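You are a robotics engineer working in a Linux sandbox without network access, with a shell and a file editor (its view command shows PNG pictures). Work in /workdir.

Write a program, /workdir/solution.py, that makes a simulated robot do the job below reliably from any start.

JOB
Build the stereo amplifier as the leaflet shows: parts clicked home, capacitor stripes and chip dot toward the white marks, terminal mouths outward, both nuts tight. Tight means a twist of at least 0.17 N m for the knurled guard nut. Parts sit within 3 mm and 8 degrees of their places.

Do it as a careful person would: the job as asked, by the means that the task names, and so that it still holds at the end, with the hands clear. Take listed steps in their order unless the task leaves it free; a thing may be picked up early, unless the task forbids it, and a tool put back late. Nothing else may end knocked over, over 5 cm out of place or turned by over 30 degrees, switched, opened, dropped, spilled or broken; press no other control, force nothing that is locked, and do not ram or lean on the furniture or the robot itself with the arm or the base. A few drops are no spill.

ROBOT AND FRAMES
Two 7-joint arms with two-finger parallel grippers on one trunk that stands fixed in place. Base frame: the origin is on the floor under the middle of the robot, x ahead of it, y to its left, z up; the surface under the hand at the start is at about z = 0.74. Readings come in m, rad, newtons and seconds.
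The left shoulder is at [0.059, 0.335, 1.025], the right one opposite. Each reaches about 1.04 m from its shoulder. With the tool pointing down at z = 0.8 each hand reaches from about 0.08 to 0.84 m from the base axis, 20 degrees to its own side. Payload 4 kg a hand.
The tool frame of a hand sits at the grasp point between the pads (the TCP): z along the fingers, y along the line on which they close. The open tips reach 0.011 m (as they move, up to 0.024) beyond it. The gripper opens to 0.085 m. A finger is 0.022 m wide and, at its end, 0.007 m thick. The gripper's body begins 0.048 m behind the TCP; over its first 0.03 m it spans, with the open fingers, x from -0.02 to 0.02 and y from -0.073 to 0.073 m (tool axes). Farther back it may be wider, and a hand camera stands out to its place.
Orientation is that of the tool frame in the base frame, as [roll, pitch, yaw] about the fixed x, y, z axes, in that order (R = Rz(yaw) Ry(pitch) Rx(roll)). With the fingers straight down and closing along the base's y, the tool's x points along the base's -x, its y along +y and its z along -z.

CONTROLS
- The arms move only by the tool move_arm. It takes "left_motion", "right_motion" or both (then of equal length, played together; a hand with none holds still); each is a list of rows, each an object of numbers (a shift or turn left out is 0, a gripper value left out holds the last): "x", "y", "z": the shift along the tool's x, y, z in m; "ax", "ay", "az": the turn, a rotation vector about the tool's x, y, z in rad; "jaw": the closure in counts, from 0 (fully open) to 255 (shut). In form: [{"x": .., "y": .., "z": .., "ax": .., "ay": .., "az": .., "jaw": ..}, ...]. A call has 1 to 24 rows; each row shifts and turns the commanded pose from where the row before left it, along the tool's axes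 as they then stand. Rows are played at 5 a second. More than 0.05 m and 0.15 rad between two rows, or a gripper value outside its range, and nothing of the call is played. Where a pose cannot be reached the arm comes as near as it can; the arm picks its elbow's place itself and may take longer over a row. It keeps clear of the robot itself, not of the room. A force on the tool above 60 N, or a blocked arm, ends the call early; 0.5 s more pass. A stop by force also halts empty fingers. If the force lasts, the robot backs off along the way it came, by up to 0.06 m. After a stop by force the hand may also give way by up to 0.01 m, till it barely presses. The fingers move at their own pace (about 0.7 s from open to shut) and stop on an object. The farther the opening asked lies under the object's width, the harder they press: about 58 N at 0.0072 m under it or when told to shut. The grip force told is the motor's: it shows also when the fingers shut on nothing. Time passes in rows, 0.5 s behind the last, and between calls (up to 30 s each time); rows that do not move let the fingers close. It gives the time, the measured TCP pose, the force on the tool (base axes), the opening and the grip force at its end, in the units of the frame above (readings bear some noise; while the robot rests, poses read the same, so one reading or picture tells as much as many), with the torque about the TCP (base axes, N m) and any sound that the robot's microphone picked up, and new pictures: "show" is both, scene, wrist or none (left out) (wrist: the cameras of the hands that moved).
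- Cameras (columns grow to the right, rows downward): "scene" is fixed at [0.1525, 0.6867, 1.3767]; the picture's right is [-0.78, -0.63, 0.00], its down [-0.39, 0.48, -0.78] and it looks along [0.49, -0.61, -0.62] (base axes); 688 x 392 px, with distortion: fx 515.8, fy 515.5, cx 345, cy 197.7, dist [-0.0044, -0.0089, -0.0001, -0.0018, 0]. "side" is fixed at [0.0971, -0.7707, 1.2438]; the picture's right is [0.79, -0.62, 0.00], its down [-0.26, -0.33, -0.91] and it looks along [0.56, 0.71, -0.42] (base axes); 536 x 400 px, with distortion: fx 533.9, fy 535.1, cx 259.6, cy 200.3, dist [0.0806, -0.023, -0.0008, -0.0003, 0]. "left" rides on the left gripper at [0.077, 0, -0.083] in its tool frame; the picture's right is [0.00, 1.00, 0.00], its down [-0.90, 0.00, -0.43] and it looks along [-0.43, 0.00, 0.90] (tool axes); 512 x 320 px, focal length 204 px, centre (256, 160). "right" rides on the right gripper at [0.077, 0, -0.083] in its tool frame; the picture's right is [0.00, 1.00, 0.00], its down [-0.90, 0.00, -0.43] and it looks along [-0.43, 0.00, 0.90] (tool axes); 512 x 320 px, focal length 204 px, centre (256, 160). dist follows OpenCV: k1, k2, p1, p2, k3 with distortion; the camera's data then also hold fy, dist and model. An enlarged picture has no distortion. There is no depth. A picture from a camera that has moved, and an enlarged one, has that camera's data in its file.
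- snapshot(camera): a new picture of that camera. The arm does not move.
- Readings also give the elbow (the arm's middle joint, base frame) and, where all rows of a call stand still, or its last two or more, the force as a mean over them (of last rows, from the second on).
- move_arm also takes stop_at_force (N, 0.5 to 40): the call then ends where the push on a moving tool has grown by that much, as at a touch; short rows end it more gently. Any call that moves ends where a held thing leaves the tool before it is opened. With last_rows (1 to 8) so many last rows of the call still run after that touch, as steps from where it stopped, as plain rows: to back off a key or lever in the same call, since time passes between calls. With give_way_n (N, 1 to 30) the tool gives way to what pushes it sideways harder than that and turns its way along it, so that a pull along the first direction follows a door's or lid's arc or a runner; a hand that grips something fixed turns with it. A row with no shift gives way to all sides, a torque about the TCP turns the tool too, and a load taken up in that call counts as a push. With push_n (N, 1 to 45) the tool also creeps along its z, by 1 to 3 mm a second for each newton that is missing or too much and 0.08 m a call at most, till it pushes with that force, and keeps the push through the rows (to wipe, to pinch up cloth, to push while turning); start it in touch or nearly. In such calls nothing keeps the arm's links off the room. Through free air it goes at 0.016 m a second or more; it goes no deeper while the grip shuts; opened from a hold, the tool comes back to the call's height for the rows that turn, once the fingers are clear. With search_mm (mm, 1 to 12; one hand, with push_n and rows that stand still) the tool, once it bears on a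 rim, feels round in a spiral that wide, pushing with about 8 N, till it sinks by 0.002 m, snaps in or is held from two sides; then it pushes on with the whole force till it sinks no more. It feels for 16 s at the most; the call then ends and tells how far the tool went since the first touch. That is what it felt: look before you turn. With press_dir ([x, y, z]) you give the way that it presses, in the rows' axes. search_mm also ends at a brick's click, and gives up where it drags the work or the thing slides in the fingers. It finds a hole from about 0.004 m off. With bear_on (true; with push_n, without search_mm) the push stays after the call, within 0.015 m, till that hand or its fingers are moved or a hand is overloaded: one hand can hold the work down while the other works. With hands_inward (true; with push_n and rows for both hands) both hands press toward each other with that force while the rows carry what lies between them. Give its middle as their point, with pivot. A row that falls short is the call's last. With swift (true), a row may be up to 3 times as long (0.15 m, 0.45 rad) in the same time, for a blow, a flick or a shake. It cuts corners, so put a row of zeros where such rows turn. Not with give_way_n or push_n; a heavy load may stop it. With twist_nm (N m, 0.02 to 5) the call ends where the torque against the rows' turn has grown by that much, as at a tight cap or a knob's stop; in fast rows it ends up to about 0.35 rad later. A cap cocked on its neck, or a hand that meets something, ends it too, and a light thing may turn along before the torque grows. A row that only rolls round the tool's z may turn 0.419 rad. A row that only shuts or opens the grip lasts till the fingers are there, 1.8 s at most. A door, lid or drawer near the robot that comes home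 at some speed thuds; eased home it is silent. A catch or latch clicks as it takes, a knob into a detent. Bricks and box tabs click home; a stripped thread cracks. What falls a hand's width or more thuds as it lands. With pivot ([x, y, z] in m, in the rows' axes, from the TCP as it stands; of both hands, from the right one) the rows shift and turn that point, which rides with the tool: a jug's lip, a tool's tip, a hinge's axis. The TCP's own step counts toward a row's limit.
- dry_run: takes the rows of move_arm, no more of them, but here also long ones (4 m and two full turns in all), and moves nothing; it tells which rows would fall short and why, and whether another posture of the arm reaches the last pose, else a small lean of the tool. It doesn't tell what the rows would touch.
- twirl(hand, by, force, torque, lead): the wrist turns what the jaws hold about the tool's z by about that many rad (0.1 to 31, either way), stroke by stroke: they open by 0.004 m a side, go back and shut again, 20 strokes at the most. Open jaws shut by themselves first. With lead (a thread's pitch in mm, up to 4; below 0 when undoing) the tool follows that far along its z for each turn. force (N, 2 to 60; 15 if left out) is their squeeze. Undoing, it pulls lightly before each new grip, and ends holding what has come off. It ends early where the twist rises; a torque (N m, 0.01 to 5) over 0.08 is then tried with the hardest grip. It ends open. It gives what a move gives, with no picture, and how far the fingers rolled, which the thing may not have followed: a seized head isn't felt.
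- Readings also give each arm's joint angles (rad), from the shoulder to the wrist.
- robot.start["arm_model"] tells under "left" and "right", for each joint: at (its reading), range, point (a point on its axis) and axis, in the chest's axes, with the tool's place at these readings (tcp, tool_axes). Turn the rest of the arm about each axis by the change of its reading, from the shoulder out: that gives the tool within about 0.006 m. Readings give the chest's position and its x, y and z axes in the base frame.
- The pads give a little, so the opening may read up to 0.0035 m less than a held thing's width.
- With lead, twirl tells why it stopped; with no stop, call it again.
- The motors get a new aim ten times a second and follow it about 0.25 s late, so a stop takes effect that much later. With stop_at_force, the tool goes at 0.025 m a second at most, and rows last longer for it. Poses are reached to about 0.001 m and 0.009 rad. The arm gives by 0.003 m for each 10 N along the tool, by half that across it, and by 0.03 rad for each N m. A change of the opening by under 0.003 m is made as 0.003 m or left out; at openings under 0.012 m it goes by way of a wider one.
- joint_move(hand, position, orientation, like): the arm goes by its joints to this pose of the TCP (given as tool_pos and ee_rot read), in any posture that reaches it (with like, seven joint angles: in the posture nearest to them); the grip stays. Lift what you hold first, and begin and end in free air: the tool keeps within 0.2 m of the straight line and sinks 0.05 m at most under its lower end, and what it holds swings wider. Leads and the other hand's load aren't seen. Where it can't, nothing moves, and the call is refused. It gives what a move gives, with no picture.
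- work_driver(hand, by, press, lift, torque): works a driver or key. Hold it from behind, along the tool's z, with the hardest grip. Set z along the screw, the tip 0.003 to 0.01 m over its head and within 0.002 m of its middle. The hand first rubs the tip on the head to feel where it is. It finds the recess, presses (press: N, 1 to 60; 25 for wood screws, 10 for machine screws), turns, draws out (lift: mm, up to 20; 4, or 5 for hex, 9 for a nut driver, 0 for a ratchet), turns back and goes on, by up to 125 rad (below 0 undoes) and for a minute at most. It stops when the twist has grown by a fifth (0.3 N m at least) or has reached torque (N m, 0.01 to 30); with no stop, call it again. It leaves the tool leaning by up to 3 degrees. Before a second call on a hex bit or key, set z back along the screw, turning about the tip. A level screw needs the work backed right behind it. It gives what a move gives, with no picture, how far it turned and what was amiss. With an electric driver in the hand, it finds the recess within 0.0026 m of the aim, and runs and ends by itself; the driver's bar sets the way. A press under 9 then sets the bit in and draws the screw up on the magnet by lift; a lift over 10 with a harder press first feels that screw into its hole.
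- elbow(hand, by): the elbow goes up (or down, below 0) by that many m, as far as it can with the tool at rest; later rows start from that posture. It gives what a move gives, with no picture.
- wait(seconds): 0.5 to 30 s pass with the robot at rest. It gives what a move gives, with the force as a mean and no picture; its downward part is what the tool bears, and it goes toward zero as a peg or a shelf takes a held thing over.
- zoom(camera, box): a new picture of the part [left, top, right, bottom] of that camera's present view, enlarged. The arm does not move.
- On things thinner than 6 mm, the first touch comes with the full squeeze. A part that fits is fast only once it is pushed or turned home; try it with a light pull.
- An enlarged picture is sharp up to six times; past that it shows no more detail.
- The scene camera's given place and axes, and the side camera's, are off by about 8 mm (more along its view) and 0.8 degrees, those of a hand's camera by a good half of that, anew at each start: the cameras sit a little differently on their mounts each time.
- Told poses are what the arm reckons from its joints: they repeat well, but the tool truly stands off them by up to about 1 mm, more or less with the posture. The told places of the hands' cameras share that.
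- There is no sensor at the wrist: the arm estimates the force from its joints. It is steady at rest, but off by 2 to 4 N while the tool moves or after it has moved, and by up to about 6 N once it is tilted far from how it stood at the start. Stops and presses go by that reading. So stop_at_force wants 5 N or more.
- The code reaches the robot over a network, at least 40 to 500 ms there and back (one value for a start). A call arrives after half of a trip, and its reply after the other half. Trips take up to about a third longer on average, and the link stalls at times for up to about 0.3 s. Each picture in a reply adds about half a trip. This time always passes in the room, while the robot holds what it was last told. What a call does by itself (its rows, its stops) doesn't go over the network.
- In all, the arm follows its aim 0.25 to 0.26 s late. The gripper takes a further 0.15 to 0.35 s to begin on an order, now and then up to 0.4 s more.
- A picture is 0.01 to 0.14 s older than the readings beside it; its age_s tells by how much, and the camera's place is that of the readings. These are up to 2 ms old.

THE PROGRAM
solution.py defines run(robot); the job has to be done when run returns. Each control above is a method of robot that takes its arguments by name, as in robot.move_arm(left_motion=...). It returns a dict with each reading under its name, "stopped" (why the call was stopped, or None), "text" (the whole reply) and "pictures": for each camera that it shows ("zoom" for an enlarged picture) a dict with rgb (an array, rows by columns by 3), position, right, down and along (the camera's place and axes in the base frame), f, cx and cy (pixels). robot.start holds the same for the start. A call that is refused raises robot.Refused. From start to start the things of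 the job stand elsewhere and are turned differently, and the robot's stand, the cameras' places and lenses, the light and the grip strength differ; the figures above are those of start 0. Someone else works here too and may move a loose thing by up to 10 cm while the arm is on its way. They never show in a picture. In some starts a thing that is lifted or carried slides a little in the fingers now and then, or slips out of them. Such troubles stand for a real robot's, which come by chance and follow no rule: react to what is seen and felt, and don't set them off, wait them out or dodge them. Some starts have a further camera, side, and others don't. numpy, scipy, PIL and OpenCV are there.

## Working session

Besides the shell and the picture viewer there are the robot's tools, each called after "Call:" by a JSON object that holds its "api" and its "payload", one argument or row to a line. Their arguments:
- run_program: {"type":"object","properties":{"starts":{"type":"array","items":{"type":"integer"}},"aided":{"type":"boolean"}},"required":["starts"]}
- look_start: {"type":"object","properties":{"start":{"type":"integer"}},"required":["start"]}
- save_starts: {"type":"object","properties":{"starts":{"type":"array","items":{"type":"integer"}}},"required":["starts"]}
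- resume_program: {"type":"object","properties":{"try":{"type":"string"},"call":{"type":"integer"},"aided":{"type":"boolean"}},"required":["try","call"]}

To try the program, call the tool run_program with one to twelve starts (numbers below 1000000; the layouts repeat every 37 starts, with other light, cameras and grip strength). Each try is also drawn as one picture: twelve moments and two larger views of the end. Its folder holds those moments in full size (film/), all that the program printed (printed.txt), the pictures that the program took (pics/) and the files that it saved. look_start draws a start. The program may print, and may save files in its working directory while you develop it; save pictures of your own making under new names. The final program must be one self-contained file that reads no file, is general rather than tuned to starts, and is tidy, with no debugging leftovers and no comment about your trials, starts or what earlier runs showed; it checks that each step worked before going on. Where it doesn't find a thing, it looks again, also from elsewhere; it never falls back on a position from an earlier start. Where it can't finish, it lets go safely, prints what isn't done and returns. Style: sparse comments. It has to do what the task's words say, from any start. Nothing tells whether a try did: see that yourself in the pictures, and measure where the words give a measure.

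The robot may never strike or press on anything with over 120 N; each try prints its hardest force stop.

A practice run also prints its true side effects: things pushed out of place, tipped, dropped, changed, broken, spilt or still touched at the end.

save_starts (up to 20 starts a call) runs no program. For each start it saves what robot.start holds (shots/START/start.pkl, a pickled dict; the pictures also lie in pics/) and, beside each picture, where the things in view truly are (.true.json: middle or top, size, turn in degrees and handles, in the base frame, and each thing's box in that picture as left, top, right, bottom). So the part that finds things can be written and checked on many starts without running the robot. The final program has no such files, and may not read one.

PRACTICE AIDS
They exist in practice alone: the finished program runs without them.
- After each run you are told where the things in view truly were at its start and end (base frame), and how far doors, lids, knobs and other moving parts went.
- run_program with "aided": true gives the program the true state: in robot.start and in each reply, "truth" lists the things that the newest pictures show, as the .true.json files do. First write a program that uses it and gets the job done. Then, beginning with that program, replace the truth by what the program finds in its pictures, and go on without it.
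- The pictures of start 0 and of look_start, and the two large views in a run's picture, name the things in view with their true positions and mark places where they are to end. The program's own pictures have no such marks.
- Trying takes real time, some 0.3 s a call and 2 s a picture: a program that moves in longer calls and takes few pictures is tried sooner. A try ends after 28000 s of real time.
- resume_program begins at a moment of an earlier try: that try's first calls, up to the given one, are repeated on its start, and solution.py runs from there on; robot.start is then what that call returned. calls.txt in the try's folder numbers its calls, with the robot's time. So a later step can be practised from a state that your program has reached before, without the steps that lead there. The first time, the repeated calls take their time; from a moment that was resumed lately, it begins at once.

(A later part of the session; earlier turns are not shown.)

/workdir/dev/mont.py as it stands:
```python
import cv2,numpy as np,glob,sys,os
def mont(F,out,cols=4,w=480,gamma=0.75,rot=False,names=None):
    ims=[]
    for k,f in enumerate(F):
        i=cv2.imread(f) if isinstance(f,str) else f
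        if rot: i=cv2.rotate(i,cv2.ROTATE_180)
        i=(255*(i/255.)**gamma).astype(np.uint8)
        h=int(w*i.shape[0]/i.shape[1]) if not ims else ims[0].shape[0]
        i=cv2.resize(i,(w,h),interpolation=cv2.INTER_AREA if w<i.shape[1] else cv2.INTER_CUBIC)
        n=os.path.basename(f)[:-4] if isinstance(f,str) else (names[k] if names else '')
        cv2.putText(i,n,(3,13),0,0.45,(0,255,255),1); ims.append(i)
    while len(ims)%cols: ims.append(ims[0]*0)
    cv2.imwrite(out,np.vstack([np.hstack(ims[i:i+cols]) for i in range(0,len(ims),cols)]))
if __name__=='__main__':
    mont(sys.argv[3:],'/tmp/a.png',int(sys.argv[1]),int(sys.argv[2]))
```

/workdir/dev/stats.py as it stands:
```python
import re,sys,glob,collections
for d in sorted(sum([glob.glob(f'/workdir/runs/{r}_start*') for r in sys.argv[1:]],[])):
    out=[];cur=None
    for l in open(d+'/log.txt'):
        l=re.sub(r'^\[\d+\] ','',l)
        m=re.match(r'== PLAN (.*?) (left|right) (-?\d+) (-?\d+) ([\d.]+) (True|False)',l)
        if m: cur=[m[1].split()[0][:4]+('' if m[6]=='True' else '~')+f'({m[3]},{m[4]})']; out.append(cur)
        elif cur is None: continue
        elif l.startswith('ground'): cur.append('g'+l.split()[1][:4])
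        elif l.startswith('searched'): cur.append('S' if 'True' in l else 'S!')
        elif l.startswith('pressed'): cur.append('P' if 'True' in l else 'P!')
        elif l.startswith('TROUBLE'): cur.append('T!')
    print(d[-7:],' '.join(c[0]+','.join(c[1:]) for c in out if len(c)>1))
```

```bash
cd /workdir; cat src/j_assembly.py
```

```text
# ---------------------------------------------------------------- taking a part and putting it in

def shifts_in_hand(kind, closing, ray):
    """How a held part may have moved: which way, how many mm, by how many degrees, with what play, and how unlikely."""
    if ray is None:
        yield -EZ, 0, 0, (0.12, 0.25, 0.15), 0
    else:
        yield from ((ray, far, 0, (0.25, 0.25, 0.6), 0.011 * abs(far)) for far in (0, -2, 2))
    for far in (2, 4, 6.5, 9):
        yield -EZ, far, 0, (0.25, 0.25, 1.5), 0.06 + 0.004 * far
    for far, swing in itertools.product((0, 3), (-8, 8, -17, 17)):
        yield -EZ, far, swing, (0.15, 0.25, 0.3 + 0.4 * far), 0.06 + 0.004 * (far + abs(swing))
    for aside, far, swing in itertools.product((-45, -20, 20, 45), (3, 5.5, 8, 10.5), (0, -12, 12) if kind.folds else [0]):
        yield turn(closing * aside * DEG) @ -EZ, far, swing, (0.8, 0.25, 1.2), 0.17


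class Errand:
    """One move of one part by one hand. held is the part's pose in the tool's frame."""

    def __init__(self, shop, thing, move):
        self.shop, self.thing, self.move = shop, thing, move
        self.arm, self.kind, self.held = move.arm, thing.kind, inverse(move.hold)
        self.opening, self.window = move.width + SLACK, min(0.075 + 2.2 * thing.kind.shape.radius, 0.4)
        self.taken = self.carrying = False
        self.snaps = shop.snaps()

    def middle(self):
        return apply(self.arm.tool @ self.held, self.kind.shape.middle)

    def clicked(self):
        return self.shop.snaps() > self.snaps

    def sight(self, pose):
        """The part's pose as the hand above it sees it, and the way from it to the camera."""
        kind, spot = self.kind, self.thing.spot
        self.arm.rest()
        view, screens, best = self.arm.photo(spot, self.window), self.shop.screens(spot, self.thing), None
        for shift in [0 * EZ] + [4 * MM * heading(a * DEG) for a in range(0, 360, 60)]:
            prior = held_loosely(shifted(pose, shift), np.eye(3), (3, 3, 0.25), (0.3, 0.3, 4))
            seen = rated([view], kind, prior[0], (3, 2, 1, 0.6, 0.5), prior, screens)
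            best = seen if best is None or seen.merit > best.merit else best
            if convincing(best) and best.support > 0.78:
                break
        view.held, view.name = pose, kind.name
        log('sight', keep(view, 'sight'), best.support, best.merit, (best.pose[:3, 3] - pose[:3, 3]) * 1e3, gap(pose, best.pose)[3:] / DEG)
        if best.support < (0.62 if best.merit > 5 else 0.8):
            raise Gone(f"the {kind.name} isn't where it was")
        if marks_elsewhere(view, kind, best.pose, screens):
            raise Gone(f"the {kind.name} seems to lie another way round")
        return kind.twin_near(best.pose, pose), view.pose[:3, 3] - spot

    def reach_round(self, pose, ray):
        """Lowers the fingers beside the part. Where they come near the ground, they feel for it and so correct the pose."""
        arm, move = self.arm, self.move
        fingers = apply(move.start @ move.hold, hand_points(round(self.opening / MM))[0])
        room, grasp = self.shop.relief([self.thing]).room(fingers, 0), pose @ move.hold
        depth = room + 2.5 * MM if room < 3 * MM else 0
        arm.settle(lifted(grasp, 0.03), 0.8 * MM)
        if arm.feel_down(grasp[2, 3] - depth, 7) > depth + 3 * MM:
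            raise Blocked(f"the fingers met something beside the {self.kind.name}")
        log('down', room * 1e3, (arm.tool[:3, 3] - grasp[:3, 3]) * 1e3, arm.force)
        if depth:
            arm.follow([lifted(arm.aim, grasp[2, 3] - depth - arm.aim[2, 3])] * 2)
            ground = arm.tool[2, 3] - grasp[2, 3] + room
            log('ground', ground * 1e3, arm.force)
            if ground > -1.5 * MM:
                return shifted(pose, ray / ray[2] * ground)
        return pose

    def pick(self):
        shop, arm, move, middle = self.shop, self.arm, self.move, self.kind.shape.middle
        shop.take_turn(arm)
        pose = lifted(move.start, 0.4 * self.thing.error)
        arm.travel(lifted(pose @ move.hold, 0.05), shop.relief(), opening=self.opening, onward=0.053)
        pose, ray = self.sight(pose)
        pose = self.reach_round(pose, ray)
        arm.settle(pose @ move.hold, 0.5 * MM)
        self.held = shifted(self.held, (apply(inverse(arm.tool) @ pose, middle) - apply(self.held, middle)) * [1, 0, 1])
        arm.grip(move.width - 9 * MM)
        log('grip', arm.opening * 1e3, move.width * 1e3, arm.force, gap(pose @ move.hold, arm.tool)[:3] * 1e3, arm.reply[arm.hand + '_grasp_force'])
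        if not -3.6 * MM < arm.opening - move.width < 1.6 * MM:
            raise Gone(f"the fingers didn't close on the {self.kind.name} as they should")
        arm.holding, self.taken, self.carrying = arm.opening, True, True
        arm.rise(0.045)
        arm.rest()
        self.see_hold(arm.photo(self.middle(), self.window), ray)

    def see_hold(self, view, ray=None):
        """Measures how the part sits between the pads. It may have slid or swung since it was last seen.

        Just after the pick it may also be off along the ray on which it was sighted, or have rolled between the pads.
        """
        kind, pose, closing = self.kind, view.tool @ self.held, view.tool[:3, 1]
        middle, fits = apply(pose, kind.shape.middle), []
        screens = self.shop.screens(middle, self.thing)
        loose = [1, 1, 1, 1, 1, 0.08 if ray is not None and kind is CAPACITOR else 1]
        for way, far, swing, play, doubt in shifts_in_hand(kind, closing, ray):
            way, Q = unit(way - closing * (way @ closing)), turn(closing * swing * DEG)
            start = frame(Q, middle - Q @ middle + way * far * MM) @ pose
            _, stiff = held_loosely(start, np.c_[np.cross(closing, way), closing, way], play, (0.3, 2 if swing else 0.4, 0.3))
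            seen = fit([view], kind.shape, start, (2, 1.2, 0.8, 0.5), (start, stiff * np.outer(loose, loose)), screens)
            fits.append((seen.support - doubt, seen.pose))
            if fits[0][0] > 0.8:
                break
        new = inverse(view.tool) @ kind.twin_near(max(fits, key=lambda f: f[0])[1], pose)
        view.held, view.name = self.held, kind.name
        log('hand', keep(view, 'hand'), fits[0][0], max(f[0] for f in fits), int(np.argmax([f[0] for f in fits])), (apply(new, kind.shape.middle) - apply(self.held, kind.shape.middle)) * 1e3, (self.held[:3, :3] @ gap(self.held, new)[3:] / DEG)[1], self.arm.opening * 1e3)
        self.held = new

    def carry(self, pose, height):
        """Brings the part so high over a pose."""
        shape = self.kind.shape
        load = apply(self.held, np.vstack([shape.hull[::3], shape.edge[::8]]))
        self.arm.travel(lifted(pose, height) @ inverse(self.held), self.shop.relief([self.thing]), load, onward=height + 0.004)
        self.arm.rest()

    def let_go(self, pose):
        self.arm.grip(self.opening)
        self.thing.see(self.kind, pose)
        self.carrying = False
        self.arm.rise(0.05)

    def put_down(self, pose):
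        arm = self.arm
        self.carry(pose, 0.03)
        self.see_hold(arm.photo(self.middle(), self.window))
        goal = pose @ inverse(self.held)
        arm.follow(line(arm.aim, lifted(goal, 0.025)))
        height = arm.feel_down(goal[2, 3] - 4 * MM) - 4 * MM
        log('put', (arm.tool[:3, 3] - goal[:3, 3]) * 1e3, arm.force)
        if height > 6 * MM and pose is not self.move.start:
            raise Blocked(f"something lies where the {self.kind.name} was to be put down")
        self.let_go(arm.tool @ self.held)

    def see_board(self, view, screens):
        """The board's pose as this view has it, with the arm's error in that posture."""
        board, best = self.shop.board, None
        ring = [view.pose[:3, :3] @ heading(a * DEG) for a in range(0, 360, 60)]
        for shift in [0 * EZ] + [way * far * MM for far in (2.5, 5) for way in ring]:
            start = shifted(board, shift)
            seen = fit([view], BOARD, start, (2.5, 1.5, 0.8, 0.5), (start, stiffness(MM, 0.1 * DEG)), screens[2:])
            best = seen if best is None or seen.support > best.support + 0.01 else best
            if best.support > 0.72:
                break
        point = view.onto_level(view.size / 2, 0)
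        log('board', best.support, len(best.matches[0][0].points), (apply(best.pose @ inverse(board), point) - point) * 1e3, gap(board, best.pose)[3:] / DEG, np.linalg.norm(shift) * 1e3)
        if best.support < 0.5:
            raise Shifted("the board isn't where it was")
        return best.pose

    def line_up(self, seat, rim):
        """Brings the part over its seat; gives the tool's pose for when it is home."""
        self.carry(self.shop.board @ seat, rim + 0.009)
        middle = self.middle()
        view = self.arm.photo(middle - EZ * (rim / 2 + 0.008), self.window + 0.04 + rim)
        self.see_hold(view)
        pose, screens = view.tool @ self.held, self.shop.screens(middle, self.thing)
        if marks_elsewhere(view, self.kind, pose, screens):
            raise Gone(f"the {self.kind.name} seems to be held another way round")
        board = self.see_board(view, screens + [(self.kind.shape, pose)])
        return board @ seat @ inverse(self.held)

    def insert(self, place):
        """Sets the part into its place as far as the fingers' hold can push it; gives how high it then stood."""
        arm, kind = self.arm, self.kind
        seat = kind.twin_near(place, inverse(self.shop.board) @ self.move.end)
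        rim = kind.rim - place[2, 3]
        entered = rim - max(1.2 * MM, rim / 4)
        for attempt, twist in enumerate(np.array([0, 0.9, -0.9]) * MM / kind.shape.radius):
            goal, strayed = self.line_up(seat @ frame(spin(twist)), rim), False
            arm.settle(lifted(goal, rim + 2.5 * MM))
            height = arm.feel_down(goal[2, 3] - 4 * MM) - 4 * MM
            log('touch', (arm.tool[:3, 3] - goal[:3, 3]) * 1e3, 'rim', rim * 1e3, arm.force)
            sunk = height < entered
            if height > (entered if kind.push or kind is NUT else 2.5 * MM) and not self.clicked():
                found = "two sides" in arm.push(10, search_mm=3)["text"]
                arm.ease_off()
                height = arm.feel_down(goal[2, 3] - 4 * MM) - 4 * MM
                aside = np.linalg.norm((arm.tool - goal)[:2, 3])
                strayed = aside > 5 * MM
                self.shop.jolted |= strayed
                lodged = (found or attempt == 2) and not strayed and height < rim + MM < 6 * MM
                sunk = lodged or height < entered and aside < 8 * MM
                log('searched', sunk, (arm.tool[:3, 3] - goal[:3, 3]) * 1e3)
            if kind.push and (sunk or not strayed) and not self.clicked():
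                arm.push(min(kind.push, 14))
                if kind.push > 14 and not self.clicked():
                    arm.push(kind.push)
                arm.ease_off()
            log('pushed', self.clicked(), (arm.tool[:3, 3] - goal[:3, 3]) * 1e3)
            if (sunk and (kind is not NUT or self.screw(attempt == 2))) or self.clicked():
                self.let_go(self.shop.board @ seat)
                return height
            arm.rise(goal[2, 3] + rim + 0.009 - arm.tool[2, 3])
        raise Trouble(f"the {kind.name} doesn't go in")

    def screw(self, for_good):
        """Turns the nut down till it is tight. One that jams early or doesn't take is undone, to be set on anew."""
        arm, turned = self.arm, 0.0
        arm.push(6)
        for _ in range(6):
            turned += arm.twirl(25)
            if "torque" in (arm.reply["stopped"] or ""):
                break
        else:
            turned = 0.0
        if turned > 22:
            return True
        if for_good:
            self.shop.doubts.append("a nut didn't come tight")
            return True
        for _ in range(6):
            if arm.twirl(-25) == 0 or arm.opening < self.move.width + 2 * MM:
                break
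        if abs(arm.opening - self.move.width) > 3.6 * MM:
            raise Gone("the nut didn't come off in the hand")
        arm.holding = arm.opening
        return False

    def inspect(self, place):
        """Looks whether the part stands in its place, from a second side if in doubt; gives how high it stands."""
        shop, kind, seat = self.shop, self.kind, self.shop.board @ place
        spot, window, views = apply(seat, kind.shape.middle), self.window + 0.04, []
        while len(views) < 2:
            if views or shop.active.opening < 5 * MM:
                views.append(shop.look_closely(spot, views, window))
            else:
                shop.active.rest()
                views.append(shop.active.photo(spot, window))
            views[-1].correct(shop.board @ inverse(self.see_board(views[-1], shop.screens(spot))))
            seen = guess_in_place(views, kind, seat, shop.screens(spot, self.thing))
            aside, tilt = np.linalg.norm((seen.pose - seat)[:2, 3]), np.linalg.norm(gap(seat, seen.pose)[3:])
            straight = aside < 1.5 * MM + 0.004 * tilt and tilt < kind.wobble
            views[-1].held, views[-1].name = seen.pose, kind.name
            log('seated', keep(views[-1], 'seated'), seen.support, seen.merit, (seen.pose - seat)[:3, 3] * 1e3, gap(seat, seen.pose)[3:] / DEG, straight)
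            if straight and seen.support > 0.68:
                break
        if seen.support < (0.42 if straight else 0.55):
            raise Gone(f"the {kind.name} isn't to be seen in its place")
        if not straight:
            self.thing.see(kind, seen.pose)
            raise Trouble(f"the {kind.name} sits askew")
        return (seen.pose - seat)[2, 3]

    def press_home(self, place):
        """Presses on the part's top with shut fingers; tells whether it is home."""
        kind = self.kind
        arm, pose = self.shop.poise(apply(self.shop.board @ place, EZ * kind.shape.high[2]), self.thing)
        arm.feel_down(pose[2, 3] - 3 * MM)
        log('press', arm.hand, (arm.tool[:3, 3] - pose[:3, 3]) * 1e3)
        for force in (20, 33, 45) if kind.push else (10,):
            if not self.clicked():
                arm.push(force)
        if kind.push and not self.clicked():
            arm.play([lifted(arm.aim, -k * MM) for k in (1, 2, 3, 4, 4, 4)])
            log('  extra', arm.force, extra(arm.reply))
        arm.ease_off()
        height = arm.tool[2, 3] - pose[2, 3]
        log('pressed', self.clicked(), (arm.tool[:3, 3] - pose[:3, 3]) * 1e3)
        arm.rise(0.04)
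        return self.clicked() if kind.push else height < 2.5 * MM

    def build_in(self, place):
        """Tells whether the part is home."""
        height = self.insert(place)
        if self.clicked() or self.kind is NUT:
            return True
        self.inspect(place)
        if self.kind is SLEEVE or not self.kind.push and height < 2.5 * MM or self.press_home(place):
            return True
        height = self.inspect(place)
        self.thing.see(self.kind, lifted(self.shop.board @ place, height))
        return False


# ---------------------------------------------------------------- the whole job

def persist(step, *arguments):
    for _ in range(2):
        with contextlib.suppress(Trouble):
            return step(*arguments)
        log('TROUBLE in', step.__name__)
    return step(*arguments)


class Assembly(Workshop):

    def __init__(self, robot):
        super().__init__(robot)
        self.errand = self.thing = None
        self.shunned, self.doubts = [], []

    def snaps(self):
        return sum(arm.snaps for arm in self.arms)

    def poise(self, top, thing, shift=0 * EZ):
        """Brings shut fingers over the top of a part; gives the arm and the pose in which they touch it."""
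        arms = sorted(self.arms, key=lambda arm: arm is not self.active)
        for arm, pose in itertools.islice(pressing_poses(arms, top, self.relief([thing]), shift), 0, 24, 4):
            self.take_turn(arm)
            with contextlib.suppress(OutOfReach):
                arm.travel(lifted(pose, 0.03), self.relief(), opening=SHUT, onward=0.035)
                arm.settle(lifted(pose, 0.012), 0.6 * MM)
                return arm, pose
        raise OutOfReach(f"the fingers can't get at the {thing.kind.name}")

    def draw_out(self, thing, place):
        """Draws a part that no grasp fits into the open, under the finger tips."""
        kind, relief = thing.kind, self.relief([thing])
        top = np.r_[thing.spot[:2], apply(thing.pose, kind.shape.hull)[:, 2].max()]
        shifts = ways_out(kind, thing.true_pose, relief)[:16]
        helpful = (s for s in shifts if plan(self.arms, kind, shifted(thing.true_pose, s), place, relief, self.shunned)[0])
        for shift in itertools.chain(helpful, shifts):
            with contextlib.suppress(OutOfReach):
                log('DRAG', thing.kind.name, thing.spot * 1e3, shift * 1e3)
                arm, pose = self.poise(top, thing, shift)
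                arm.feel_down(pose[2, 3] - 8 * MM)
                arm.push(6, shift)
                arm.ease_off()
                raise Gone(f"the {kind.name} has been drawn out")
        raise Gone(f"the fingers can't get at the {kind.name}")

    def next_move(self, kind, place):
        """Plans an errand for a loose part of the kind; tells whether it ends in the place.

        A part whose marks haven't been seen is first stood up on the bench.
        """
        if self.jolted:
            self.find_board_again()
        self.gather([kind], SLANTS)
        things = sorted(self.loose([kind]), key=lambda thing: np.linalg.norm(thing.spot - self.active.tool[:3, 3]))
        if not things:
            raise Stuck(f"no {kind.name} is to be found")
        for self.thing in things:
            goal, relief = self.board @ place, self.relief([self.thing])
            if not self.thing.marks_seen:
                goal = resting(kind, np.eye(3), next(free_spots(self.arms, relief, self.thing.spot), self.thing.spot))
            move, last = plan(self.arms, kind, self.thing.true_pose, goal, relief, self.shunned)
            if move:
                log('== PLAN', kind.name, move.arm.hand, *(round(float(np.sign(T[2, 0]) * angle(T[:3, 2], -EZ) / DEG)) for T in (move.start @ move.hold, move.end @ move.hold)), float(move.cost), last, self.thing.spot * 1e3, move.end[:3, 3] * 1e3)
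                self.errand = Errand(self, self.thing, move)
                return last and self.thing.marks_seen
        self.draw_out(self.thing, self.board @ place)

    def recover(self, trouble):
        """Frees the hand, and looks again at what the trouble has put in doubt."""
        arm, errand, thing = self.active, self.errand, self.thing
        dropped = errand and errand.carrying and not arm.holding
        near = thing.spot if thing and isinstance(trouble, Gone) and not dropped else arm.tool[:3, 3]
        if errand and (arm.holding or not errand.taken):
            self.shunned.append((errand.arm, (errand.move.end if errand.taken else errand.move.start) @ errand.move.hold))
        if arm.holding:
            arm.rise(0.03)
            errand.put_down(errand.move.start)
        elif arm.tool[2, 3] < 0.12:
            arm.grip(max(arm.opening, errand.opening if errand else 0))
            arm.rise(0.05)
        lost = [thing] if isinstance(trouble, Gone) or dropped else []
        if isinstance(trouble, Blocked):
            lost += [t for t in self.loose() if np.linalg.norm((t.spot - near)[:2]) < 0.12]
        self.things = [t for t in self.things if t.kind and t not in lost]
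        self.errand = self.thing = None
        if isinstance(trouble, (Shifted, Blocked)):
            self.find_board_again()
        self.gather([t.kind for t in lost if t], SLANTS[:2], near)
        for t in lost:
            if t and t.kind in self.missing():
                self.look_again(t)

    def build_in(self, kind, place):
        """Works at one part till it is home."""
        trouble, unheard = None, 0
        for _ in range(20):
            try:
                if trouble:
                    self.recover(trouble)
                trouble = self.errand = self.thing = None
                last = self.next_move(kind, place)
                self.errand.pick()
                if not last:
                    self.errand.put_down(self.errand.move.end)
                    if not self.thing.marks_seen:
                        raise Gone(f"the marks of the {kind.name} haven't been seen")
                    continue
                home = self.errand.build_in(place)
                unheard += not home
                if home or unheard > 2:
                    self.doubts += [f"the {kind.name} may not be fully home"] * (not home)
                    self.thing.place, self.shunned = place, []
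                    return
            except Trouble as error:
                log('TROUBLE', type(error).__name__, error, self.active.tool[:3, 3] * 1e3)
                trouble = error
        raise Stuck(f"the {kind.name} couldn't be put in: {trouble}")

    def prepare(self):
        views = self.find_board()
        for arm, view in zip(self.arms, views):
            persist(self.calibrate, arm)
            view.told = arm.agreed @ view.told
            arm.placed(view)
        persist(self.note_fixtures, views)
        persist(self.gather, KIT, SLANTS[:2])

    def clear_off(self):
        """Sets down what a hand still holds, and takes both hands away."""
        for arm in self.arms:
            with contextlib.suppress(Trouble):
                if arm.holding:
                    arm.feel_down(TABLE)
                    arm.grip(arm.opening + SLACK)
                if arm.tool[2, 3] < 0.12:
                    arm.rise(0.05)
            with contextlib.suppress(Trouble):
                self.park(arm)


def run(robot):
    assembly = Assembly(robot)
    steps = [(kind, place) for kind in KIT for place in kind.places]
    try:
        assembly.prepare()
        while steps:
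            assembly.build_in(*steps[0])
            steps.pop(0)
    except (Stuck, Trouble, robot.Refused) as reason:
        print(f"Stopped: {reason}. Not put in:", ", ".join(kind.name for kind, _ in steps))
    for doubt in assembly.doubts:
        print("Not done for sure:", doubt)
    assembly.clear_off()
```

```bash
cd /workdir; cat src/e_arm.py
```

```text
# ---------------------------------------------------------------- the arms

TIGHT = 0.26  # N m, with a margin for the error of the arm's estimate


class Trouble(Exception):
    """A step didn't work out; the caller looks again and tries anew."""


class OutOfReach(Trouble):
    pass


class Gone(Trouble):
    """A part isn't where it was."""


class Blocked(Trouble):
    """The hand met something that it didn't know of."""


class Shifted(Trouble):
    """The board isn't where it was."""


class Stuck(Exception):
    """The job can't be finished."""


def lean_and_yaw(R):
    lean = turn_onto(-EZ, R[:, 2])
    flat = lean.T @ R @ DOWN
    return turn_vector(lean), np.arctan2(flat[1, 0], flat[0, 0])


def wrapped(a):
    return (a + np.pi) % (2 * np.pi) - np.pi


def between(A, B, share, yaw_change):
    (lean0, yaw0), (lean1, _) = lean_and_yaw(A[:3, :3]), lean_and_yaw(B[:3, :3])
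    R = turn(lean0 + (lean1 - lean0) * share) @ spin(yaw0 + yaw_change * share) @ DOWN
    return frame(R, A[:3, 3] + (B[:3, 3] - A[:3, 3]) * share)


def line(A, B, yaw_change=None, pace=1.0):
    """Poses from A to B, near enough to each other to be played as rows."""
    (lean0, yaw0), (lean1, yaw1) = lean_and_yaw(A[:3, :3]), lean_and_yaw(B[:3, :3])
    change = wrapped(yaw1 - yaw0) if yaw_change is None else yaw_change
    turning = abs(change) + np.linalg.norm(lean1 - lean0)
    count = int(max(np.linalg.norm(B[:3, 3] - A[:3, 3]) / 0.04, turning / 0.14) / pace) + 1
    return [between(A, B, share, change) for share in np.arange(1, count + 1) / count]


class Arm:
    """One arm, with its poses in the frame on which both arms agree."""
    UPPER, FORE, WRIST, SWIVEL = 0.421, 0.314, 0.3095, 0.2
    EASY = -0.45, 0.35, -0.8, 1.6, 0.25, 1.35

    def __init__(self, robot, hand):
        self.robot, self.hand = robot, hand
        self.side = 1 if hand == "left" else -1
        start = robot.start
        self.shoulder = np.array(start["chest position"]) + np.array(start["arm_model"][hand]["point"][1])
        self.agreed, self.mount = np.eye(4), np.eye(4)
        self.holding, self.snaps = 0.0, 0
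        self.note(start)
        self.aim = self.tool
        self.camera = inverse(self.tool) @ View(start["pictures"][hand]).told
        lens = start["pictures"][hand]
        self.f, self.centre = lens["f"], np.array([lens["cx"], lens["cy"]])
        self.size = np.array(lens["rgb"].shape[1::-1])

    def note(self, reply):
        hand = self.hand
        self.reply = reply
        told = frame(Rotation.from_euler("xyz", reply[hand + "_ee_rot"]).as_matrix(), reply[hand + "_tool_pos"])
        self.tool = self.agreed @ told
        self.opening = reply[hand + "_gripper_width"]
        self.joints = np.array(reply[hand + "_joint angles"])
        self.elbow = np.array(reply[hand + "_elbow"])
        self.force = np.array(reply.get(hand + "_mean force", reply[hand + "_force"]))
        self.snaps += bool(re.search("heard:.*(snap|click)", reply.get("text", "")))
        if 'heard' in reply.get('text', ''): log('HEARD', self.hand, extra(reply))
        if self.holding and ("left the tool" in (reply["stopped"] or "") or self.opening < self.holding - 4 * MM):
            log('SLIP', self.hand, self.tool[:3, 3] * 1e3, self.opening * 1e3, self.holding * 1e3, extra(reply))
            self.holding, self.aim = 0.0, self.tool
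            raise Gone("the part slipped out")
        return reply

    def order(self, control, **arguments):
        try:
            return self.note(getattr(self.robot, control)(**arguments))
        except self.robot.Refused as refusal:
            raise OutOfReach(str(refusal))

    def agree(self, correction):
        self.agreed, self.shoulder = correction @ self.agreed, apply(correction, self.shoulder)
        self.tool, self.aim = correction @ self.tool, correction @ self.aim

    def elbow_circle(self, wrist):
        span = wrist - self.shoulder
        distance = np.linalg.norm(span, axis=-1)
        u = span / distance[..., None]
        up = unit(EZ - u * u[..., 2:])
        cos = np.clip((self.UPPER ** 2 + distance ** 2 - self.FORE ** 2) / (2 * self.UPPER * distance), -1, 1)
        return distance, u * cos[..., None], up, self.side * np.cross(up, u), np.sqrt(1 - cos ** 2)[..., None]

    def swivel(self):
        _, _, up, out, _ = self.elbow_circle(self.tool[:3, 3] - self.WRIST * self.tool[:3, 2])
        upper = apply(self.agreed, self.elbow) - self.shoulder
        return np.arctan2(upper @ out, upper @ up)

    def posture(self, T, swivel=SWIVEL):
        """Stretch, wrist bend, wrist roll and forearm heading for tool poses, from a plain model of the arm."""
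        y, z = T[..., :3, 1], T[..., :3, 2]
        wrist = T[..., :3, 3] - self.WRIST * z
        distance, forward, up, out, sin = self.elbow_circle(wrist)
        fore = unit(wrist - self.shoulder - self.UPPER * (forward + sin * (np.cos(swivel) * up + np.sin(swivel) * out)))
        hinge = unit(np.cross(fore, z))
        roll = wrapped(np.pi + self.side * np.arctan2((np.cross(hinge, y) * z).sum(-1), (hinge * y).sum(-1)))
        return distance, np.arccos(np.clip((fore * z).sum(-1), -1, 1)), roll

    def strain(self, T):
        """0 for a pose that is easy to take, 1 and more for one that is likely out of reach."""
        distance, bend, roll = self.posture(T)
        wrist = T[..., :3, 3] - self.WRIST * T[..., :3, 2]
        return np.max([0 * distance, (distance - 0.67) / 0.058, (0.40 - distance) / 0.08, (bend - 1.7) / 0.27,
                       (0.5 - bend) / 0.25, (np.abs(roll) - 2.5) / 0.42, (0.2 - wrist[..., 0] + self.shoulder[0]) / 0.08,
                       np.minimum(wrist[..., 2] - SHELF + 0.02, wrist[..., 0] + 0.08) / 0.02], 0)

    def twist(self):
        """How far the arm is from its easy posture; above 1 it is cramped, or its wrist is bent the other way."""
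        return max(abs(self.swivel() - self.SWIVEL) / 0.8, np.abs(self.joints[[0, 2, 4]]).max() / 2.2, 2 * (self.joints[5] < 0))

    def rows(self, poses):
        steps = [gap(before, pose) for before, pose in zip([self.aim, *poses], poses)]
        return [dict(zip(("x", "y", "z", "ax", "ay", "az"), map(float, step))) for step in steps]

    def reaches(self, poses):
        """Whether the arm can follow the poses from where it is."""
        poses = poses[::-1][::(len(poses) - 1) // 24 + 1][::-1]
        try:
            text = self.robot.dry_run(**{self.hand + "_motion": self.rows(poses)})["text"]
            if "fall short" in text: log('SHORT', self.hand, len(poses), self.strain(np.array(poses)).max(), self.swivel(), self.joints, re.sub(r'row (\d+, )+', 'row ', text)[:200])
            return "fall short" not in text
        except self.robot.Refused:
            return False

    def play(self, poses, opening=None, **options):
        """Follows the poses; gives the last reply, early if a call was stopped."""
        for first in range(0, len(poses), 24):
            part = poses[first:first + 24]
            rows = self.rows(part)
            if opening is not None and first == 0:
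                rows[0]["jaw"] = round(np.interp(opening, [0, 0.0088, 0.0285, 0.0525, 0.085], [255, 230, 170, 100, 0]))
            reply = self.order("move_arm", **{self.hand + "_motion": rows}, **options)
            self.aim = part[-1]
            if reply["stopped"] or "out of reach" in reply["text"]:
                self.aim = self.tool
                break
        return reply

    def follow(self, poses, opening=None):
        reply = self.play(poses, opening)
        miss = gap(poses[-1], self.tool)
        if reply["stopped"] or np.linalg.norm(miss[:3]) > 0.01 or np.linalg.norm(miss[3:]) > 0.08:
            log('FOLLOW', miss * 1e3, self.force, self.joints, extra(reply))
            self.play(line(self.aim, self.tool))
            failure = OutOfReach if "out of reach" in reply["text"] else Blocked
            raise failure(f"the {self.hand} hand didn't get where it should")

    def settle(self, goal, tolerance=0.25 * MM):
        """Goes to a pose nearby and takes up what the joints' friction leaves over."""
        self.follow(line(self.aim, goal) + [goal])
        for _ in range(3):
            miss = gap(self.tool, goal)
            if np.linalg.norm(miss[:3]) + 0.04 * np.linalg.norm(miss[3:]) < tolerance:
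                break
            self.follow([nudged(goal, 0.8 * miss)] * 2)
            self.aim = goal

    def rise(self, height):
        self.follow(line(self.aim, lifted(self.aim, height), pace=0.6))
        self.aim = self.tool

    def feel_down(self, level, force=6):
        """Lowers the TCP slowly to the level; gives how far above it the hand came to bear.

        The force reading errs in motion, so a touch has to be felt twice.
        """
        for _ in range(6):
            before = self.tool[2, 3]
            reply = self.play(line(self.aim, lifted(self.aim, level - self.aim[2, 3]), pace=0.1), stop_at_force=force)
            log('   feel', (self.tool[2, 3] - level) * 1e3, self.force, bool(reply['stopped']))
            if not reply["stopped"] or before - self.tool[2, 3] < MM:
                break
        return self.tool[2, 3] - level

    def push(self, force, shift=0 * EZ, **options):
        """Pushes straight down. The arm's give would skew a plain push away from the shoulder."""
        way = self.tool[:3, :3].T @ unit(0.25 * unit((self.shoulder - self.tool[:3, 3]) * [1, 1, 0]) - EZ)
        poses = [shifted(self.aim, shift * share) for share in np.linspace(0, 1, 6 + int(np.linalg.norm(shift) / (4 * MM)))]
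        reply = self.play(poses, push_n=force, press_dir=way.tolist(), **options)
        log('  push', force, options, self.tool[:3, 3] * 1e3, 'F', self.force, extra(reply))
        return reply

    def ease_off(self):
        self.push(2)
        self.aim = self.tool

    def grip(self, opening):
        self.holding = 0.0
        self.play([self.aim], opening)

    def twirl(self, by):
        """Turns a nut down till it is tight, or off if by is below 0; gives how far the fingers rolled."""
        self.holding = 0.0
        reply = self.order("twirl", hand=self.hand, by=by, force=20, torque=TIGHT if by > 0 else 1.5 * TIGHT, lead=np.copysign(0.8, by))
        self.aim = self.tool
        log('twirl', self.tool[:3, 3] * 1e3, self.force, self.opening * 1e3, extra(reply))
        rolled = re.search(r"rolled: (-?[\d.]+)", reply["text"])
        return abs(float(rolled[1])) if rolled else 0.0

    def rest(self):
        self.order("wait", seconds=0.5)

    def routes(self, goal, relief, opening, load):
        """Ways to the goal: up, across at a level that clears everything, and down."""
        start = self.aim
        change = wrapped(lean_and_yaw(goal[:3, :3])[1] - lean_and_yaw(start[:3, :3])[1])
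        winding = self.side * (self.joints[6] - wrapped(self.posture(goal)[2] + np.pi * (self.joints[5] < 0)))
        changes = sorted((change, change - np.copysign(2 * np.pi, change)), key=lambda c: abs(c - winding))
        middle = (start[:3, 3] + goal[:3, 3]) / 2
        easy = self.shoulder + [0.45, -0.1 * self.side, 0]
        for change, pull in itertools.product(changes, (0, 0.5, 1)):
            for level in min(start[2, 3], goal[2, 3]) + np.array([0, 15, 30, 50, 75, 100, 135, 175, 220]) * MM:
                first, last = (lifted(T, max(level - T[2, 3], 0)) for T in (start, goal))
                half = between(first, last, 0.5, change)
                half[:2, 3] += pull * (easy - middle)[:2]
                half[:3, :3] = turn(-pull * lean_and_yaw(half[:3, :3])[0]) @ half[:3, :3]
                across = np.array([first, *line(first, half, change / 2, 0.35), *line(half, last, change / 2, 0.35)])
                if relief.passes(across, opening, load).all():
                    up = line(start, first) + [first] if level > start[2, 3] else []
                    down = [last] + line(last, goal) if level > goal[2, 3] else []
                    yield up + line(first, half, change / 2) + line(half, last, change / 2) + down
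                    break

    def go(self, goal, relief, load=NOTHING, opening=None, onward=0.0):
        """Takes a way to the goal from whose end the hand can sink onward, if there is one."""
        for route in self.routes(goal, relief, max(self.opening, opening or 0), load):
            if self.reaches(route + [lifted(goal, -onward)]):
                self.follow(route, opening)
                return True
        return False

    def travel(self, goal, relief, load=NOTHING, opening=None, onward=0.0):
        """Goes to the goal through free air."""
        self.tuck_elbow()
        if (self.holding or self.twist() < 1) and self.go(goal, relief, load, opening, onward):
            return
        if self.twist() > 0.5:
            self.unwind(relief, load)
            if self.go(goal, relief, load, opening, onward):
                return
        raise OutOfReach(f"the {self.hand} hand finds no way")

    def withdraw(self, offset, relief, load=NOTHING):
        """Goes to a spot before the shoulder, turned in any way that suits the arm."""
        lean, yaw = lean_and_yaw(self.aim[:3, :3])
        spot = self.shoulder + np.array(offset) * [1, self.side, 1]
        for kept, change in itertools.product((0, 1), (0, 0.9, -0.9, 1.8, -1.8, 3)):
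            goal = frame(turn(kept * lean) @ spin(yaw + change) @ DOWN, spot)
            if (self.joints[5] < 0 or abs(self.posture(goal)[2]) < 2.5) and self.go(goal, relief, load):
                return
        raise OutOfReach(f"the {self.hand} hand finds no way back")

    def unwind(self, relief, load=NOTHING):
        """Brings the joints back to their easy posture, high over the table's near side."""
        log('UNWIND', self.hand, self.joints, self.swivel())
        self.withdraw((0.36, -0.03, 0.02), relief, load)
        goal = frame(spin(self.side * 1.5) @ DOWN, self.tool[:3, 3])
        told, easy = inverse(self.agreed) @ goal, np.r_[self.EASY, self.posture(goal)[2]]
        flipped = wrapped(easy * [1, 1, 1, 1, 1, -1, 1] + [0, 0, 0, 0, np.pi, 0, np.pi])
        for like in (easy, flipped, easy):
            with contextlib.suppress(OutOfReach):
                self.order("joint_move", hand=self.hand, position=told[:3, 3].tolist(), like=like.tolist(),
                           orientation=Rotation.from_matrix(told[:3, :3]).as_euler("xyz").tolist())
                self.aim = self.tool
            log('unwound', self.joints, self.swivel(), self.twist())
            if self.twist() < 0.6:
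                return

    def tuck_elbow(self):
        swivel = self.swivel()
        if swivel > 0.9:
            _, _, up, _, sin = self.elbow_circle(self.tool[:3, 3] - self.WRIST * self.tool[:3, 2])
            by = self.UPPER * sin[0] * up[2] * (np.cos(0.4) - np.cos(swivel))
            with contextlib.suppress(OutOfReach):
                self.order("elbow", hand=self.hand, by=float(by))

    def photo(self, point=None, width=None):
        """An enlarged picture, about `width` wide at the point; the whole picture without one."""
        if point is None:
            picture = self.robot.snapshot(camera=self.hand)["pictures"][self.hand]
        else:
            local = apply(inverse(self.tool @ self.camera @ self.mount), point)
            wide = int(np.clip(self.f * width / local[2], 88, self.size[0])) // 8 * 8
            box = np.array([wide, wide * self.size[1] // self.size[0]])
            corner = np.clip(self.centre + self.f * local[:2] / local[2] - box / 2, 0, self.size - box).astype(int)
            picture = self.robot.zoom(camera=self.hand, box=[*map(int, corner), *map(int, corner + box)])["pictures"]["zoom"]
        view = View(picture, self.hand, self.opening)
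        view.told = self.agreed @ view.told
        return self.placed(view)

    def placed(self, view):
        view.pose = view.told @ self.mount
        view.tool = view.told @ inverse(self.camera)
        view.screens = [(hand_screen(view.opening), view.tool)]
        return view
```

```bash
cd /workdir
sed -n 80,190p runs/021_start54/log.txt | cut -c1-220
```

```text
[476] exam [-123.3 -467.5  -16. ] close_046 None 0 -1 []
[486] exam [-123.3 -467.5  -16. ] close_047 None 0 -1 []
[492] exam [-319.8  329.1  -16. ] close_048 None 0 -1 []
[495] exam [-319.8  329.1  -16. ] close_049 None 0 -1 []
[499] exam [ -8.7 421.5 -16. ] close_050 terminal 0.29 -122.76 -122.76
[510] exam [ -8.7 421.5 -16. ] close_051 terminal 0.37 -11.77 -11.77
[515] exam [277.2 496.2 -16. ] close_052 None 0 -1 []
[521] exam [277.2 496.2 -16. ] close_053 None 0 -1 []
[529] exam [  -0.3 -274.2  -16. ] close_054 terminal 0.44 12.71 2.27
[535] exam [  -0.3 -274.2  -16. ] close_055 terminal 0.31 -14.48 -14.48
[541] exam [-118.9  317.4  -16. ] close_056 None 0 -1 []
[546] exam [-118.9  317.4  -16. ] close_057 None 0 -1 []
[549] exam [-90.  280.6 -16. ] close_058 terminal 0.23 -27.25 -27.25
[556] exam [-90.  280.6 -16. ] close_059 terminal 0.36 -17.27 -17.27
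[564] exam [197.9 245.7 -16. ] close_060 None 0 -1 []
[570] exam [197.9 245.7 -16. ] close_061 None 0 -1 []
[574] exam [183.  358.7 -16. ] close_062 terminal 0.59 -102.19 -102.19
[580] exam [183.  358.7 -16. ] close_063 terminal 0.32 -2.08 -2.08
[586] exam [ 214.2 -215.4  -16. ] close_064 None 0 -1 []
[595] exam [ 214.2 -215.4  -16. ] close_065 None 0 -1 []
[599] exam [  36.6 -371.   -16. ] close_066 None 0 -1 []
[604] exam [  36.6 -371.   -16. ] close_067 None 0 -1 []
[607] exam [  21.  -299.6  -16. ] close_068 terminal 0.39 -22.51 -22.51
[613] exam [  21.  -299.6  -16. ] close_069 terminal 0.28 -17.45 -17.45
[618] exam [ 123.8 -174.3  -16. ] close_070 terminal 0.45 -123.12 -123.12
[624] exam [ 123.8 -174.3  -16. ] close_071 terminal 0.31 -51.10 -51.10
[628] exam [  -3.9 -256.6  -16. ] close_072 terminal 0.25 1.31 0.34
[635] exam [  -3.9 -256.6  -16. ] close_073 terminal 0.17 -10.61 -10.61
[641] exam [-38.8 395.4 -16. ] close_074 terminal 0.43 -12.21 -12.21
[649] exam [-38.8 395.4 -16. ] close_075 terminal 0.30 -30.94 -30.94
[649] search ['terminal'] None
[656] sv [-0.2 -0.2 -0. ] 0.94 sv_017
[659] sv [ 0.1 -0.3 -0. ] 0.85 sv_018
[662] sv [ 0.2 -0.4 -0. ] 0.30 sv_019
[668] sv [-0.3 -0.1 -0. ] 0.36 sv_020
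[672] sv [ 0.  -0.1 -0. ] 0.19 sv_021
[678] sv [-0.  -0.4 -0. ] 0.16 sv_022
[684] sv [-0.2  0.2 -0. ] 0.86 sv_023
[689] sv [ 0.1  0.3 -0. ] 0.90 sv_024
[697] sv [ 0.   0.5 -0. ] 0.42 sv_025
[701] sv [ 0.2  0.2 -0. ] 0.31 sv_026
[705] sv [-0.2  0.5 -0. ] 0.11 sv_027
[711] exam [  96.1 -136.6  -16. ] close_076 terminal 0.86 121.69 87.64
[718] exam [  95.5 -142.7  -12.7] close_077 terminal 0.90 129.47 112.87
[718] CKPT p0 time 753.90 cpu 62.78 MB 212
[719] == PLAN relay left 0 0 1.78 True [164.8 366.7 -11.8] [0. 1. 2.]
[724] sight sight_001 0.93 95.49 [-0.1  0.3  0.1] [ 0.   0.  -0.4]
[724]   doubles [ 96.1 -12.7 -14.  -13.4]
[731]    feel 4.90 [-1.2  2.3  4.7] False
[731] TROUBLE Blocked the fingers met something beside the relay [164.9 366.7  15.2]
[741] REFIND refind_001 [150.4 218.4] 0.82 [ 0.3 -4.   0.   0.   0.  -0.2] [-0.2 -2.9  0.1 -0.4  0.1  0. ]
[741] search ['relay', 'choke'] [0.2 0.4 0. ]
[744] sv [ 0.2  0.4 -0. ] 0.88 sv_028
[748] sv [ 0.3  0.3 -0. ] 0.03 sv_029
[754] exam [171.5 366.1 -16. ] close_078 relay 0.84 86.62 54.68
[761] exam [164.2 366.4 -11.1] close_079 relay 0.89 96.11 64.04
[764] exam [170.3 453.  -16. ] close_080 choke 0.88 68.88 59.57
[771] exam [169.2 456.2 -21. ] close_081 choke 0.86 60.53 59.54
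[772] == PLAN relay left 0 0 1.78 True [164.6 366.7 -11.6] [-0.2 -1.9  2. ]
[779] sight sight_002 0.87 88.15 [ 0.4 -0.3  0.1] [-0.2 -0.1 -0.4]
[779]   doubles [ 90.1 -19.9 -19.9 -20. ]
[783]    feel 5.12 [-1.5  1.6  1.4] True
[786]    feel 5.02 [-3.8  1.6  7.1] False
[786] TROUBLE Blocked the fingers met something beside the relay [165.1 366.6  15.4]
[796] REFIND refind_002 [150.4 218.6] 0.82 [ 3.4 -1.   0.   0.   0.   0.1] [ 2.8 -0.2  0.  -0.1 -0.2  0. ]
[796] search ['relay', 'choke'] [0.2 0.4 0. ]
[800] sv [ 0.2  0.4 -0. ] 0.88 sv_030
[802] sv [ 0.3  0.4 -0. ] 0.08 sv_031
[805] exam [175.8 457.  -16. ] close_082 choke 0.87 63.28 55.86
[811] exam [170.5 454.  -20.4] close_083 choke 0.86 58.02 56.20
[814] exam [166.7 369.1 -16. ] close_084 relay 0.92 95.35 53.74
[820] exam [164.2 367.7 -12.8] close_085 relay 0.90 91.68 50.56
[821] == PLAN relay left 0 0 1.95 True [164.7 366.9 -11.5] [2.8 0.8 2. ]
[825] sight sight_003 0.86 89.75 [-0.5 -0.3  0.1] [ 0.   0.2 -0.2]
[825]   doubles [ 91.5 -25.1 -24.8 -39.8]
[829]    feel 4.70 [-0.4  1.7 -0.9] True
[833]    feel 4.70 [-0.9  1.2 -0.2] True
[833] TROUBLE Blocked the fingers met something beside the relay [163.9 367.4  15. ]
[842] REFIND refind_003 [150.4 218.5] 0.79 [ 2.3 -3.5  0.   0.   0.  -0.1] [ 1.8 -1.9  0.4 -0.3 -0.2  0. ]
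[842] search ['relay', 'choke'] [0.2 0.4 0. ]
[846] sv [ 0.2  0.4 -0. ] 0.87 sv_032
[848] sv [ 0.3  0.3 -0. ] 0.12 sv_033
[853] exam [167.3 367.6 -16. ] close_086 relay 0.92 94.72 61.72
[860] exam [164.3 367.3 -12.5] close_087 relay 0.90 97.91 90.01
[863] exam [170.7 454.2 -16. ] close_088 choke 0.88 69.42 59.81
[871] exam [169.4 456.4 -20.7] close_089 choke 0.87 61.02 59.61
[871] == PLAN relay left 30 30 3.23 True [164.6 366.6 -11.4] [ 1.8 -0.9  2. ]
[879] sight sight_004 0.89 77.04 [1.8 4.7 0.1] [-0.  -0.1  0.8]
[879]   doubles [ 77.8 -38.5  -6.6  -7.4]
[884]    feel 5.70 [-1.5  1.   2.1] True
[887]    feel 5.70 [-0.8  2.2  1.8] True
[887] TROUBLE Blocked the fingers met something beside the relay [164.9 361.8  17.8]
[897] REFIND refind_004 [150.3 218.4] 0.82 [ 3.8 -1.   0.   0.   0.  -0.1] [ 2.9 -0.3  0.2 -0.1 -0.2 -0. ]
[897] search ['relay', 'choke'] [0.2 0.4 0. ]
[901] sv [ 0.2  0.4 -0. ] 0.88 sv_034
[904] sv [ 0.3  0.4 -0. ] 0.09 sv_035
[908] exam [175.  456.7 -16. ] close_090 choke 0.86 62.70 56.16
[914] exam [170.5 454.1 -20. ] close_091 choke 0.86 57.75 56.86
[917] exam [166.5 368.9 -16. ] close_092 relay 0.92 108.33 101.96
[925] exam [164.5 367.1 -11.9] close_093 relay 0.92 106.64 92.32
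[925] == PLAN relay left -30 -30 3.23 True [164.7 366.7 -11.5] [2.9 0.7 2. ]
[933] sight sight_005 0.87 94.57 [1.2 6.1 0.3] [ 0.1 -0.   0.1]
[933]   doubles [96.5  6.2  4.6  4.6]
[939]    feel 5.42 [-0.7  0.8  1.3] True
[943]    feel 5.42 [-0.6  1.1  0.3] True
[943] TROUBLE Blocked the fingers met something beside the relay [163.7 364.1  17.7]
[953] REFIND refind_005 [150.6 219. ] 0.82 [ 0.5 -3.1  0.   0.   0.  -0.2] [ 0.1 -2.5  0.2 -0.2  0.  -0. ]
[953] search ['relay', 'choke'] [0.2 0.4 0. ]
[957] sv [ 0.2  0.4 -0. ] 0.88 sv_036
[960] sv [ 0.3  0.3 -0. ] 0.03 sv_037
[965] exam [171.6 366.5 -16. ] close_094 relay 0.86 89.30 52.68
```

```bash
cd /workdir/dev; python3 stats.py 021 2>&1 | cut -c1-260 | head -60
```

```text
start39 rela(0,0)P fuse~(36,10)g1.82 fuse(50,-40)g1.07,P term~(10,10)g0.77 term(50,-40)g0.84,P term~(0,0)g1.13 term(60,-30)g0.82,P chok(30,-60)T! chok(0,0)P capa~(-40,50)g1.35 capa(60,-30)g1.82,P nut(0,0)S volu(0,0)g0.80 tone(0,0)g0.96 tone(0,0)g1.18
start41 rela(20,20)P fuse(40,-50)g1.26,T! fuse(3,-30)P chip(-30,-30)P term~(10,10)g0.23 term(50,-40)g0.33 term~(-13,-20)g-0.1 term(60,-30)g0.92,P chok(-10,-10)T! capa~(-30,60)g1.41 capa(60,-30)g0.56 guar(-30,-30)g-0.4 nut~(-30,60)g0.55 volu(0,0)g-0.0 tone(10,1
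start42 rela(0,0)S,P fuse(50,-40)g0.27,P chip~(-40,50)g1.48 term(50,-40)g2.38,S term(60,-30)g1.81,S,P capa~(40,-50)g1.05,T! capa~(40,-50)g-0.0,T! capa(60,-30)g2.66,S,P slee(0,0)S nut~(10,10)g1.89 nut(0,0)S volu(0,0)g1.65,S tone(10,10)g0.71 tone(0,0)g1.87,P
start43 rela(40,40)T! rela~(20,20)g0.36 rela(60,-30)g0.98,P fuse(40,-50)g0.70,P chip(0,0)P term~(0,0)g0.92 term(50,-40)g0.81,P term~(0,0)g0.83 term(60,-30)g1.01 chok(0,0)S chok(0,0)T! capa(60,-30)g1.20 guar(20,20)S nut~(10,10)g1.16 nut(0,0)S nut(51,0)g0.91 vol
start44 rela(40,40)S fuse(40,-50)g0.68,T! fuse~(0,0)g0.37 fuse(60,-30)g0.39,P! fuse(20,20)T! fuse(-10,-10)g-1.4,P! fuse(-20,-20)T! fuse(-23,10)g-2.2,S,P term~(60,-30)g0.61 term(60,-30)g0.13 term(50,-40)g0.51 capa~(40,-50)g-0.1 capa~(50,-40)g0.28 nut~(10,10)g0.
start46 rela(60,-30)P fuse(40,-50)g0.80,P!,T! fuse~(0,0)g0.46,T!,T! fuse~(-20,-20)g1.10 fuse(60,-30)T! fuse(60,-30)g0.29,P term(50,-40)g-0.0 term(-30,60)g0.52 capa~(28,-50)g0.98 capa~(-40,50)g0.06 nut(0,0)S volu(0,0)g0.69,S,P tone(-20,-20)g0.79 tone(0,0)g0.64
start47 rela(0,0)S,P fuse~(-10,-10)g0.92 fuse(60,-30)g0.83,P term(50,-40)T! term(-30,60)g1.23 term(50,-40)g1.00,S capa~(0,0)T! capa(60,-30)g1.50,T! capa(60,-30)g1.46,S!,P heat(-30,-30)T! volu(10,10)g0.76,P tone(0,0)g0.97 tone(0,0)g0.87
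start48 rela(0,0)P fuse~(-20,-30)g-0.7 fuse(60,-30)g-0.0,P term~(0,0)g0.47 term(50,-40)g-0.3,T! term(-14,0)g1.02,T! term~(-45,60)g-1.5 term(60,-30)g0.11,P capa(60,-30)g0.35,P capa(60,-30)g0.19 slee(20,20)S nut(0,0)T! nut(0,0)S volu(20,20)g-0.1,S tone(10,10)g-0
start49 fuse~(0,0)g0.89 fuse(60,-30)g0.74,P term(-40,50)g0.99,S term~(0,0)g1.10 term(60,-30)g1.06 chok(0,0)P capa~(0,0)g1.34 capa(60,-30)g0.80 heat(-10,-10)S guar(0,0)S nut~(10,10)g1.13 nut(0,0)S nut~(40,40)g0.49 volu(0,0)g0.88,P tone(10,10)g0.70 tone(20,20)g0
start51 fuse~(0,0)g0.79 fuse(60,-30)g-0.2,P term~(0,0)g1.29 term(50,-40)g1.04,P term(60,-30)g1.56 chok(0,0)P chok(0,0)P capa~(-30,60)g0.79 capa~(-30,60)T! capa~(-30,60)g1.03 guar(20,20)S nut~(10,10)g0.94 nut~(-30,60)g1.12 volu(0,0)g1.11,P tone(10,10)g1.01 tone
start52 rela(28,0)g0.32,P fuse(40,-50)g1.31,P chip(0,0)P term~(10,10)g1.11 term(50,-40)g0.18,T! term~(-40,50)g0.99 term(50,-40)g0.78,S!,S,T! term~(26,-10)g0.07 term(60,-30)g0.86,P term(50,-40)g0.67,S,P chok(0,0)P capa(60,-30)g0.23 capa(60,-30)g0.45,T! capa(-40
start54 rela(0,0)T! rela(0,0)T! rela(0,0)T! rela(30,30)T! rela(-30,-30)T! rela(0,0)T! rela(0,0)T! rela(0,0)T! rela(30,30)T! rela(-30,-30)T! rela(0,0)T! rela(0,0)T! rela(0,0)T! rela(30,30)T! rela(-30,-30)T! rela(0,0)T! rela(0,0)T! rela(0,0)T! rela(30,30)T! rela
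```

```bash
cd /workdir/dev; python3 sv.py 021_start54 sight_001 sight_004 sight_005 close_004 close_079 close_003; cat sv.py | head -30
```

```text
"""sv.py RUN name... : draw saved sight/hand/seated views with the stored pose"""
from dv import *
from mont import mont
import sys
KN={k.name:k for k in KIT}
def tile(path,r=.035):
    v=lview(path)
    if not hasattr(v,'name'): return [v.rgb[...,::-1]]
    k=KN[v.name]; pose=v.tool@v.held if 'hand_' in path else v.held; c=apply(pose,k.shape.middle); r=max(r,1.3*k.shape.radius)
    return [cv2.resize(draw(v,I,2,(c,r),.8),(300,300),interpolation=cv2.INTER_AREA) for I in ([],[(k.shape,pose)])]
if __name__=='__main__':
    T=[];N=[]
    for a in sys.argv[1:]:
        if 'start' in a: run=a
        else:
            t=tile(f'/workdir/runs/{run}/{a}.pkl'); T+=t; N+=[run[4:]+' '+a]*len(t)
    mont(T,'/tmp/a.png',4 if T[0].shape[1]==300 else 3,300 if T[0].shape[1]==300 else 420,1,names=N)
```

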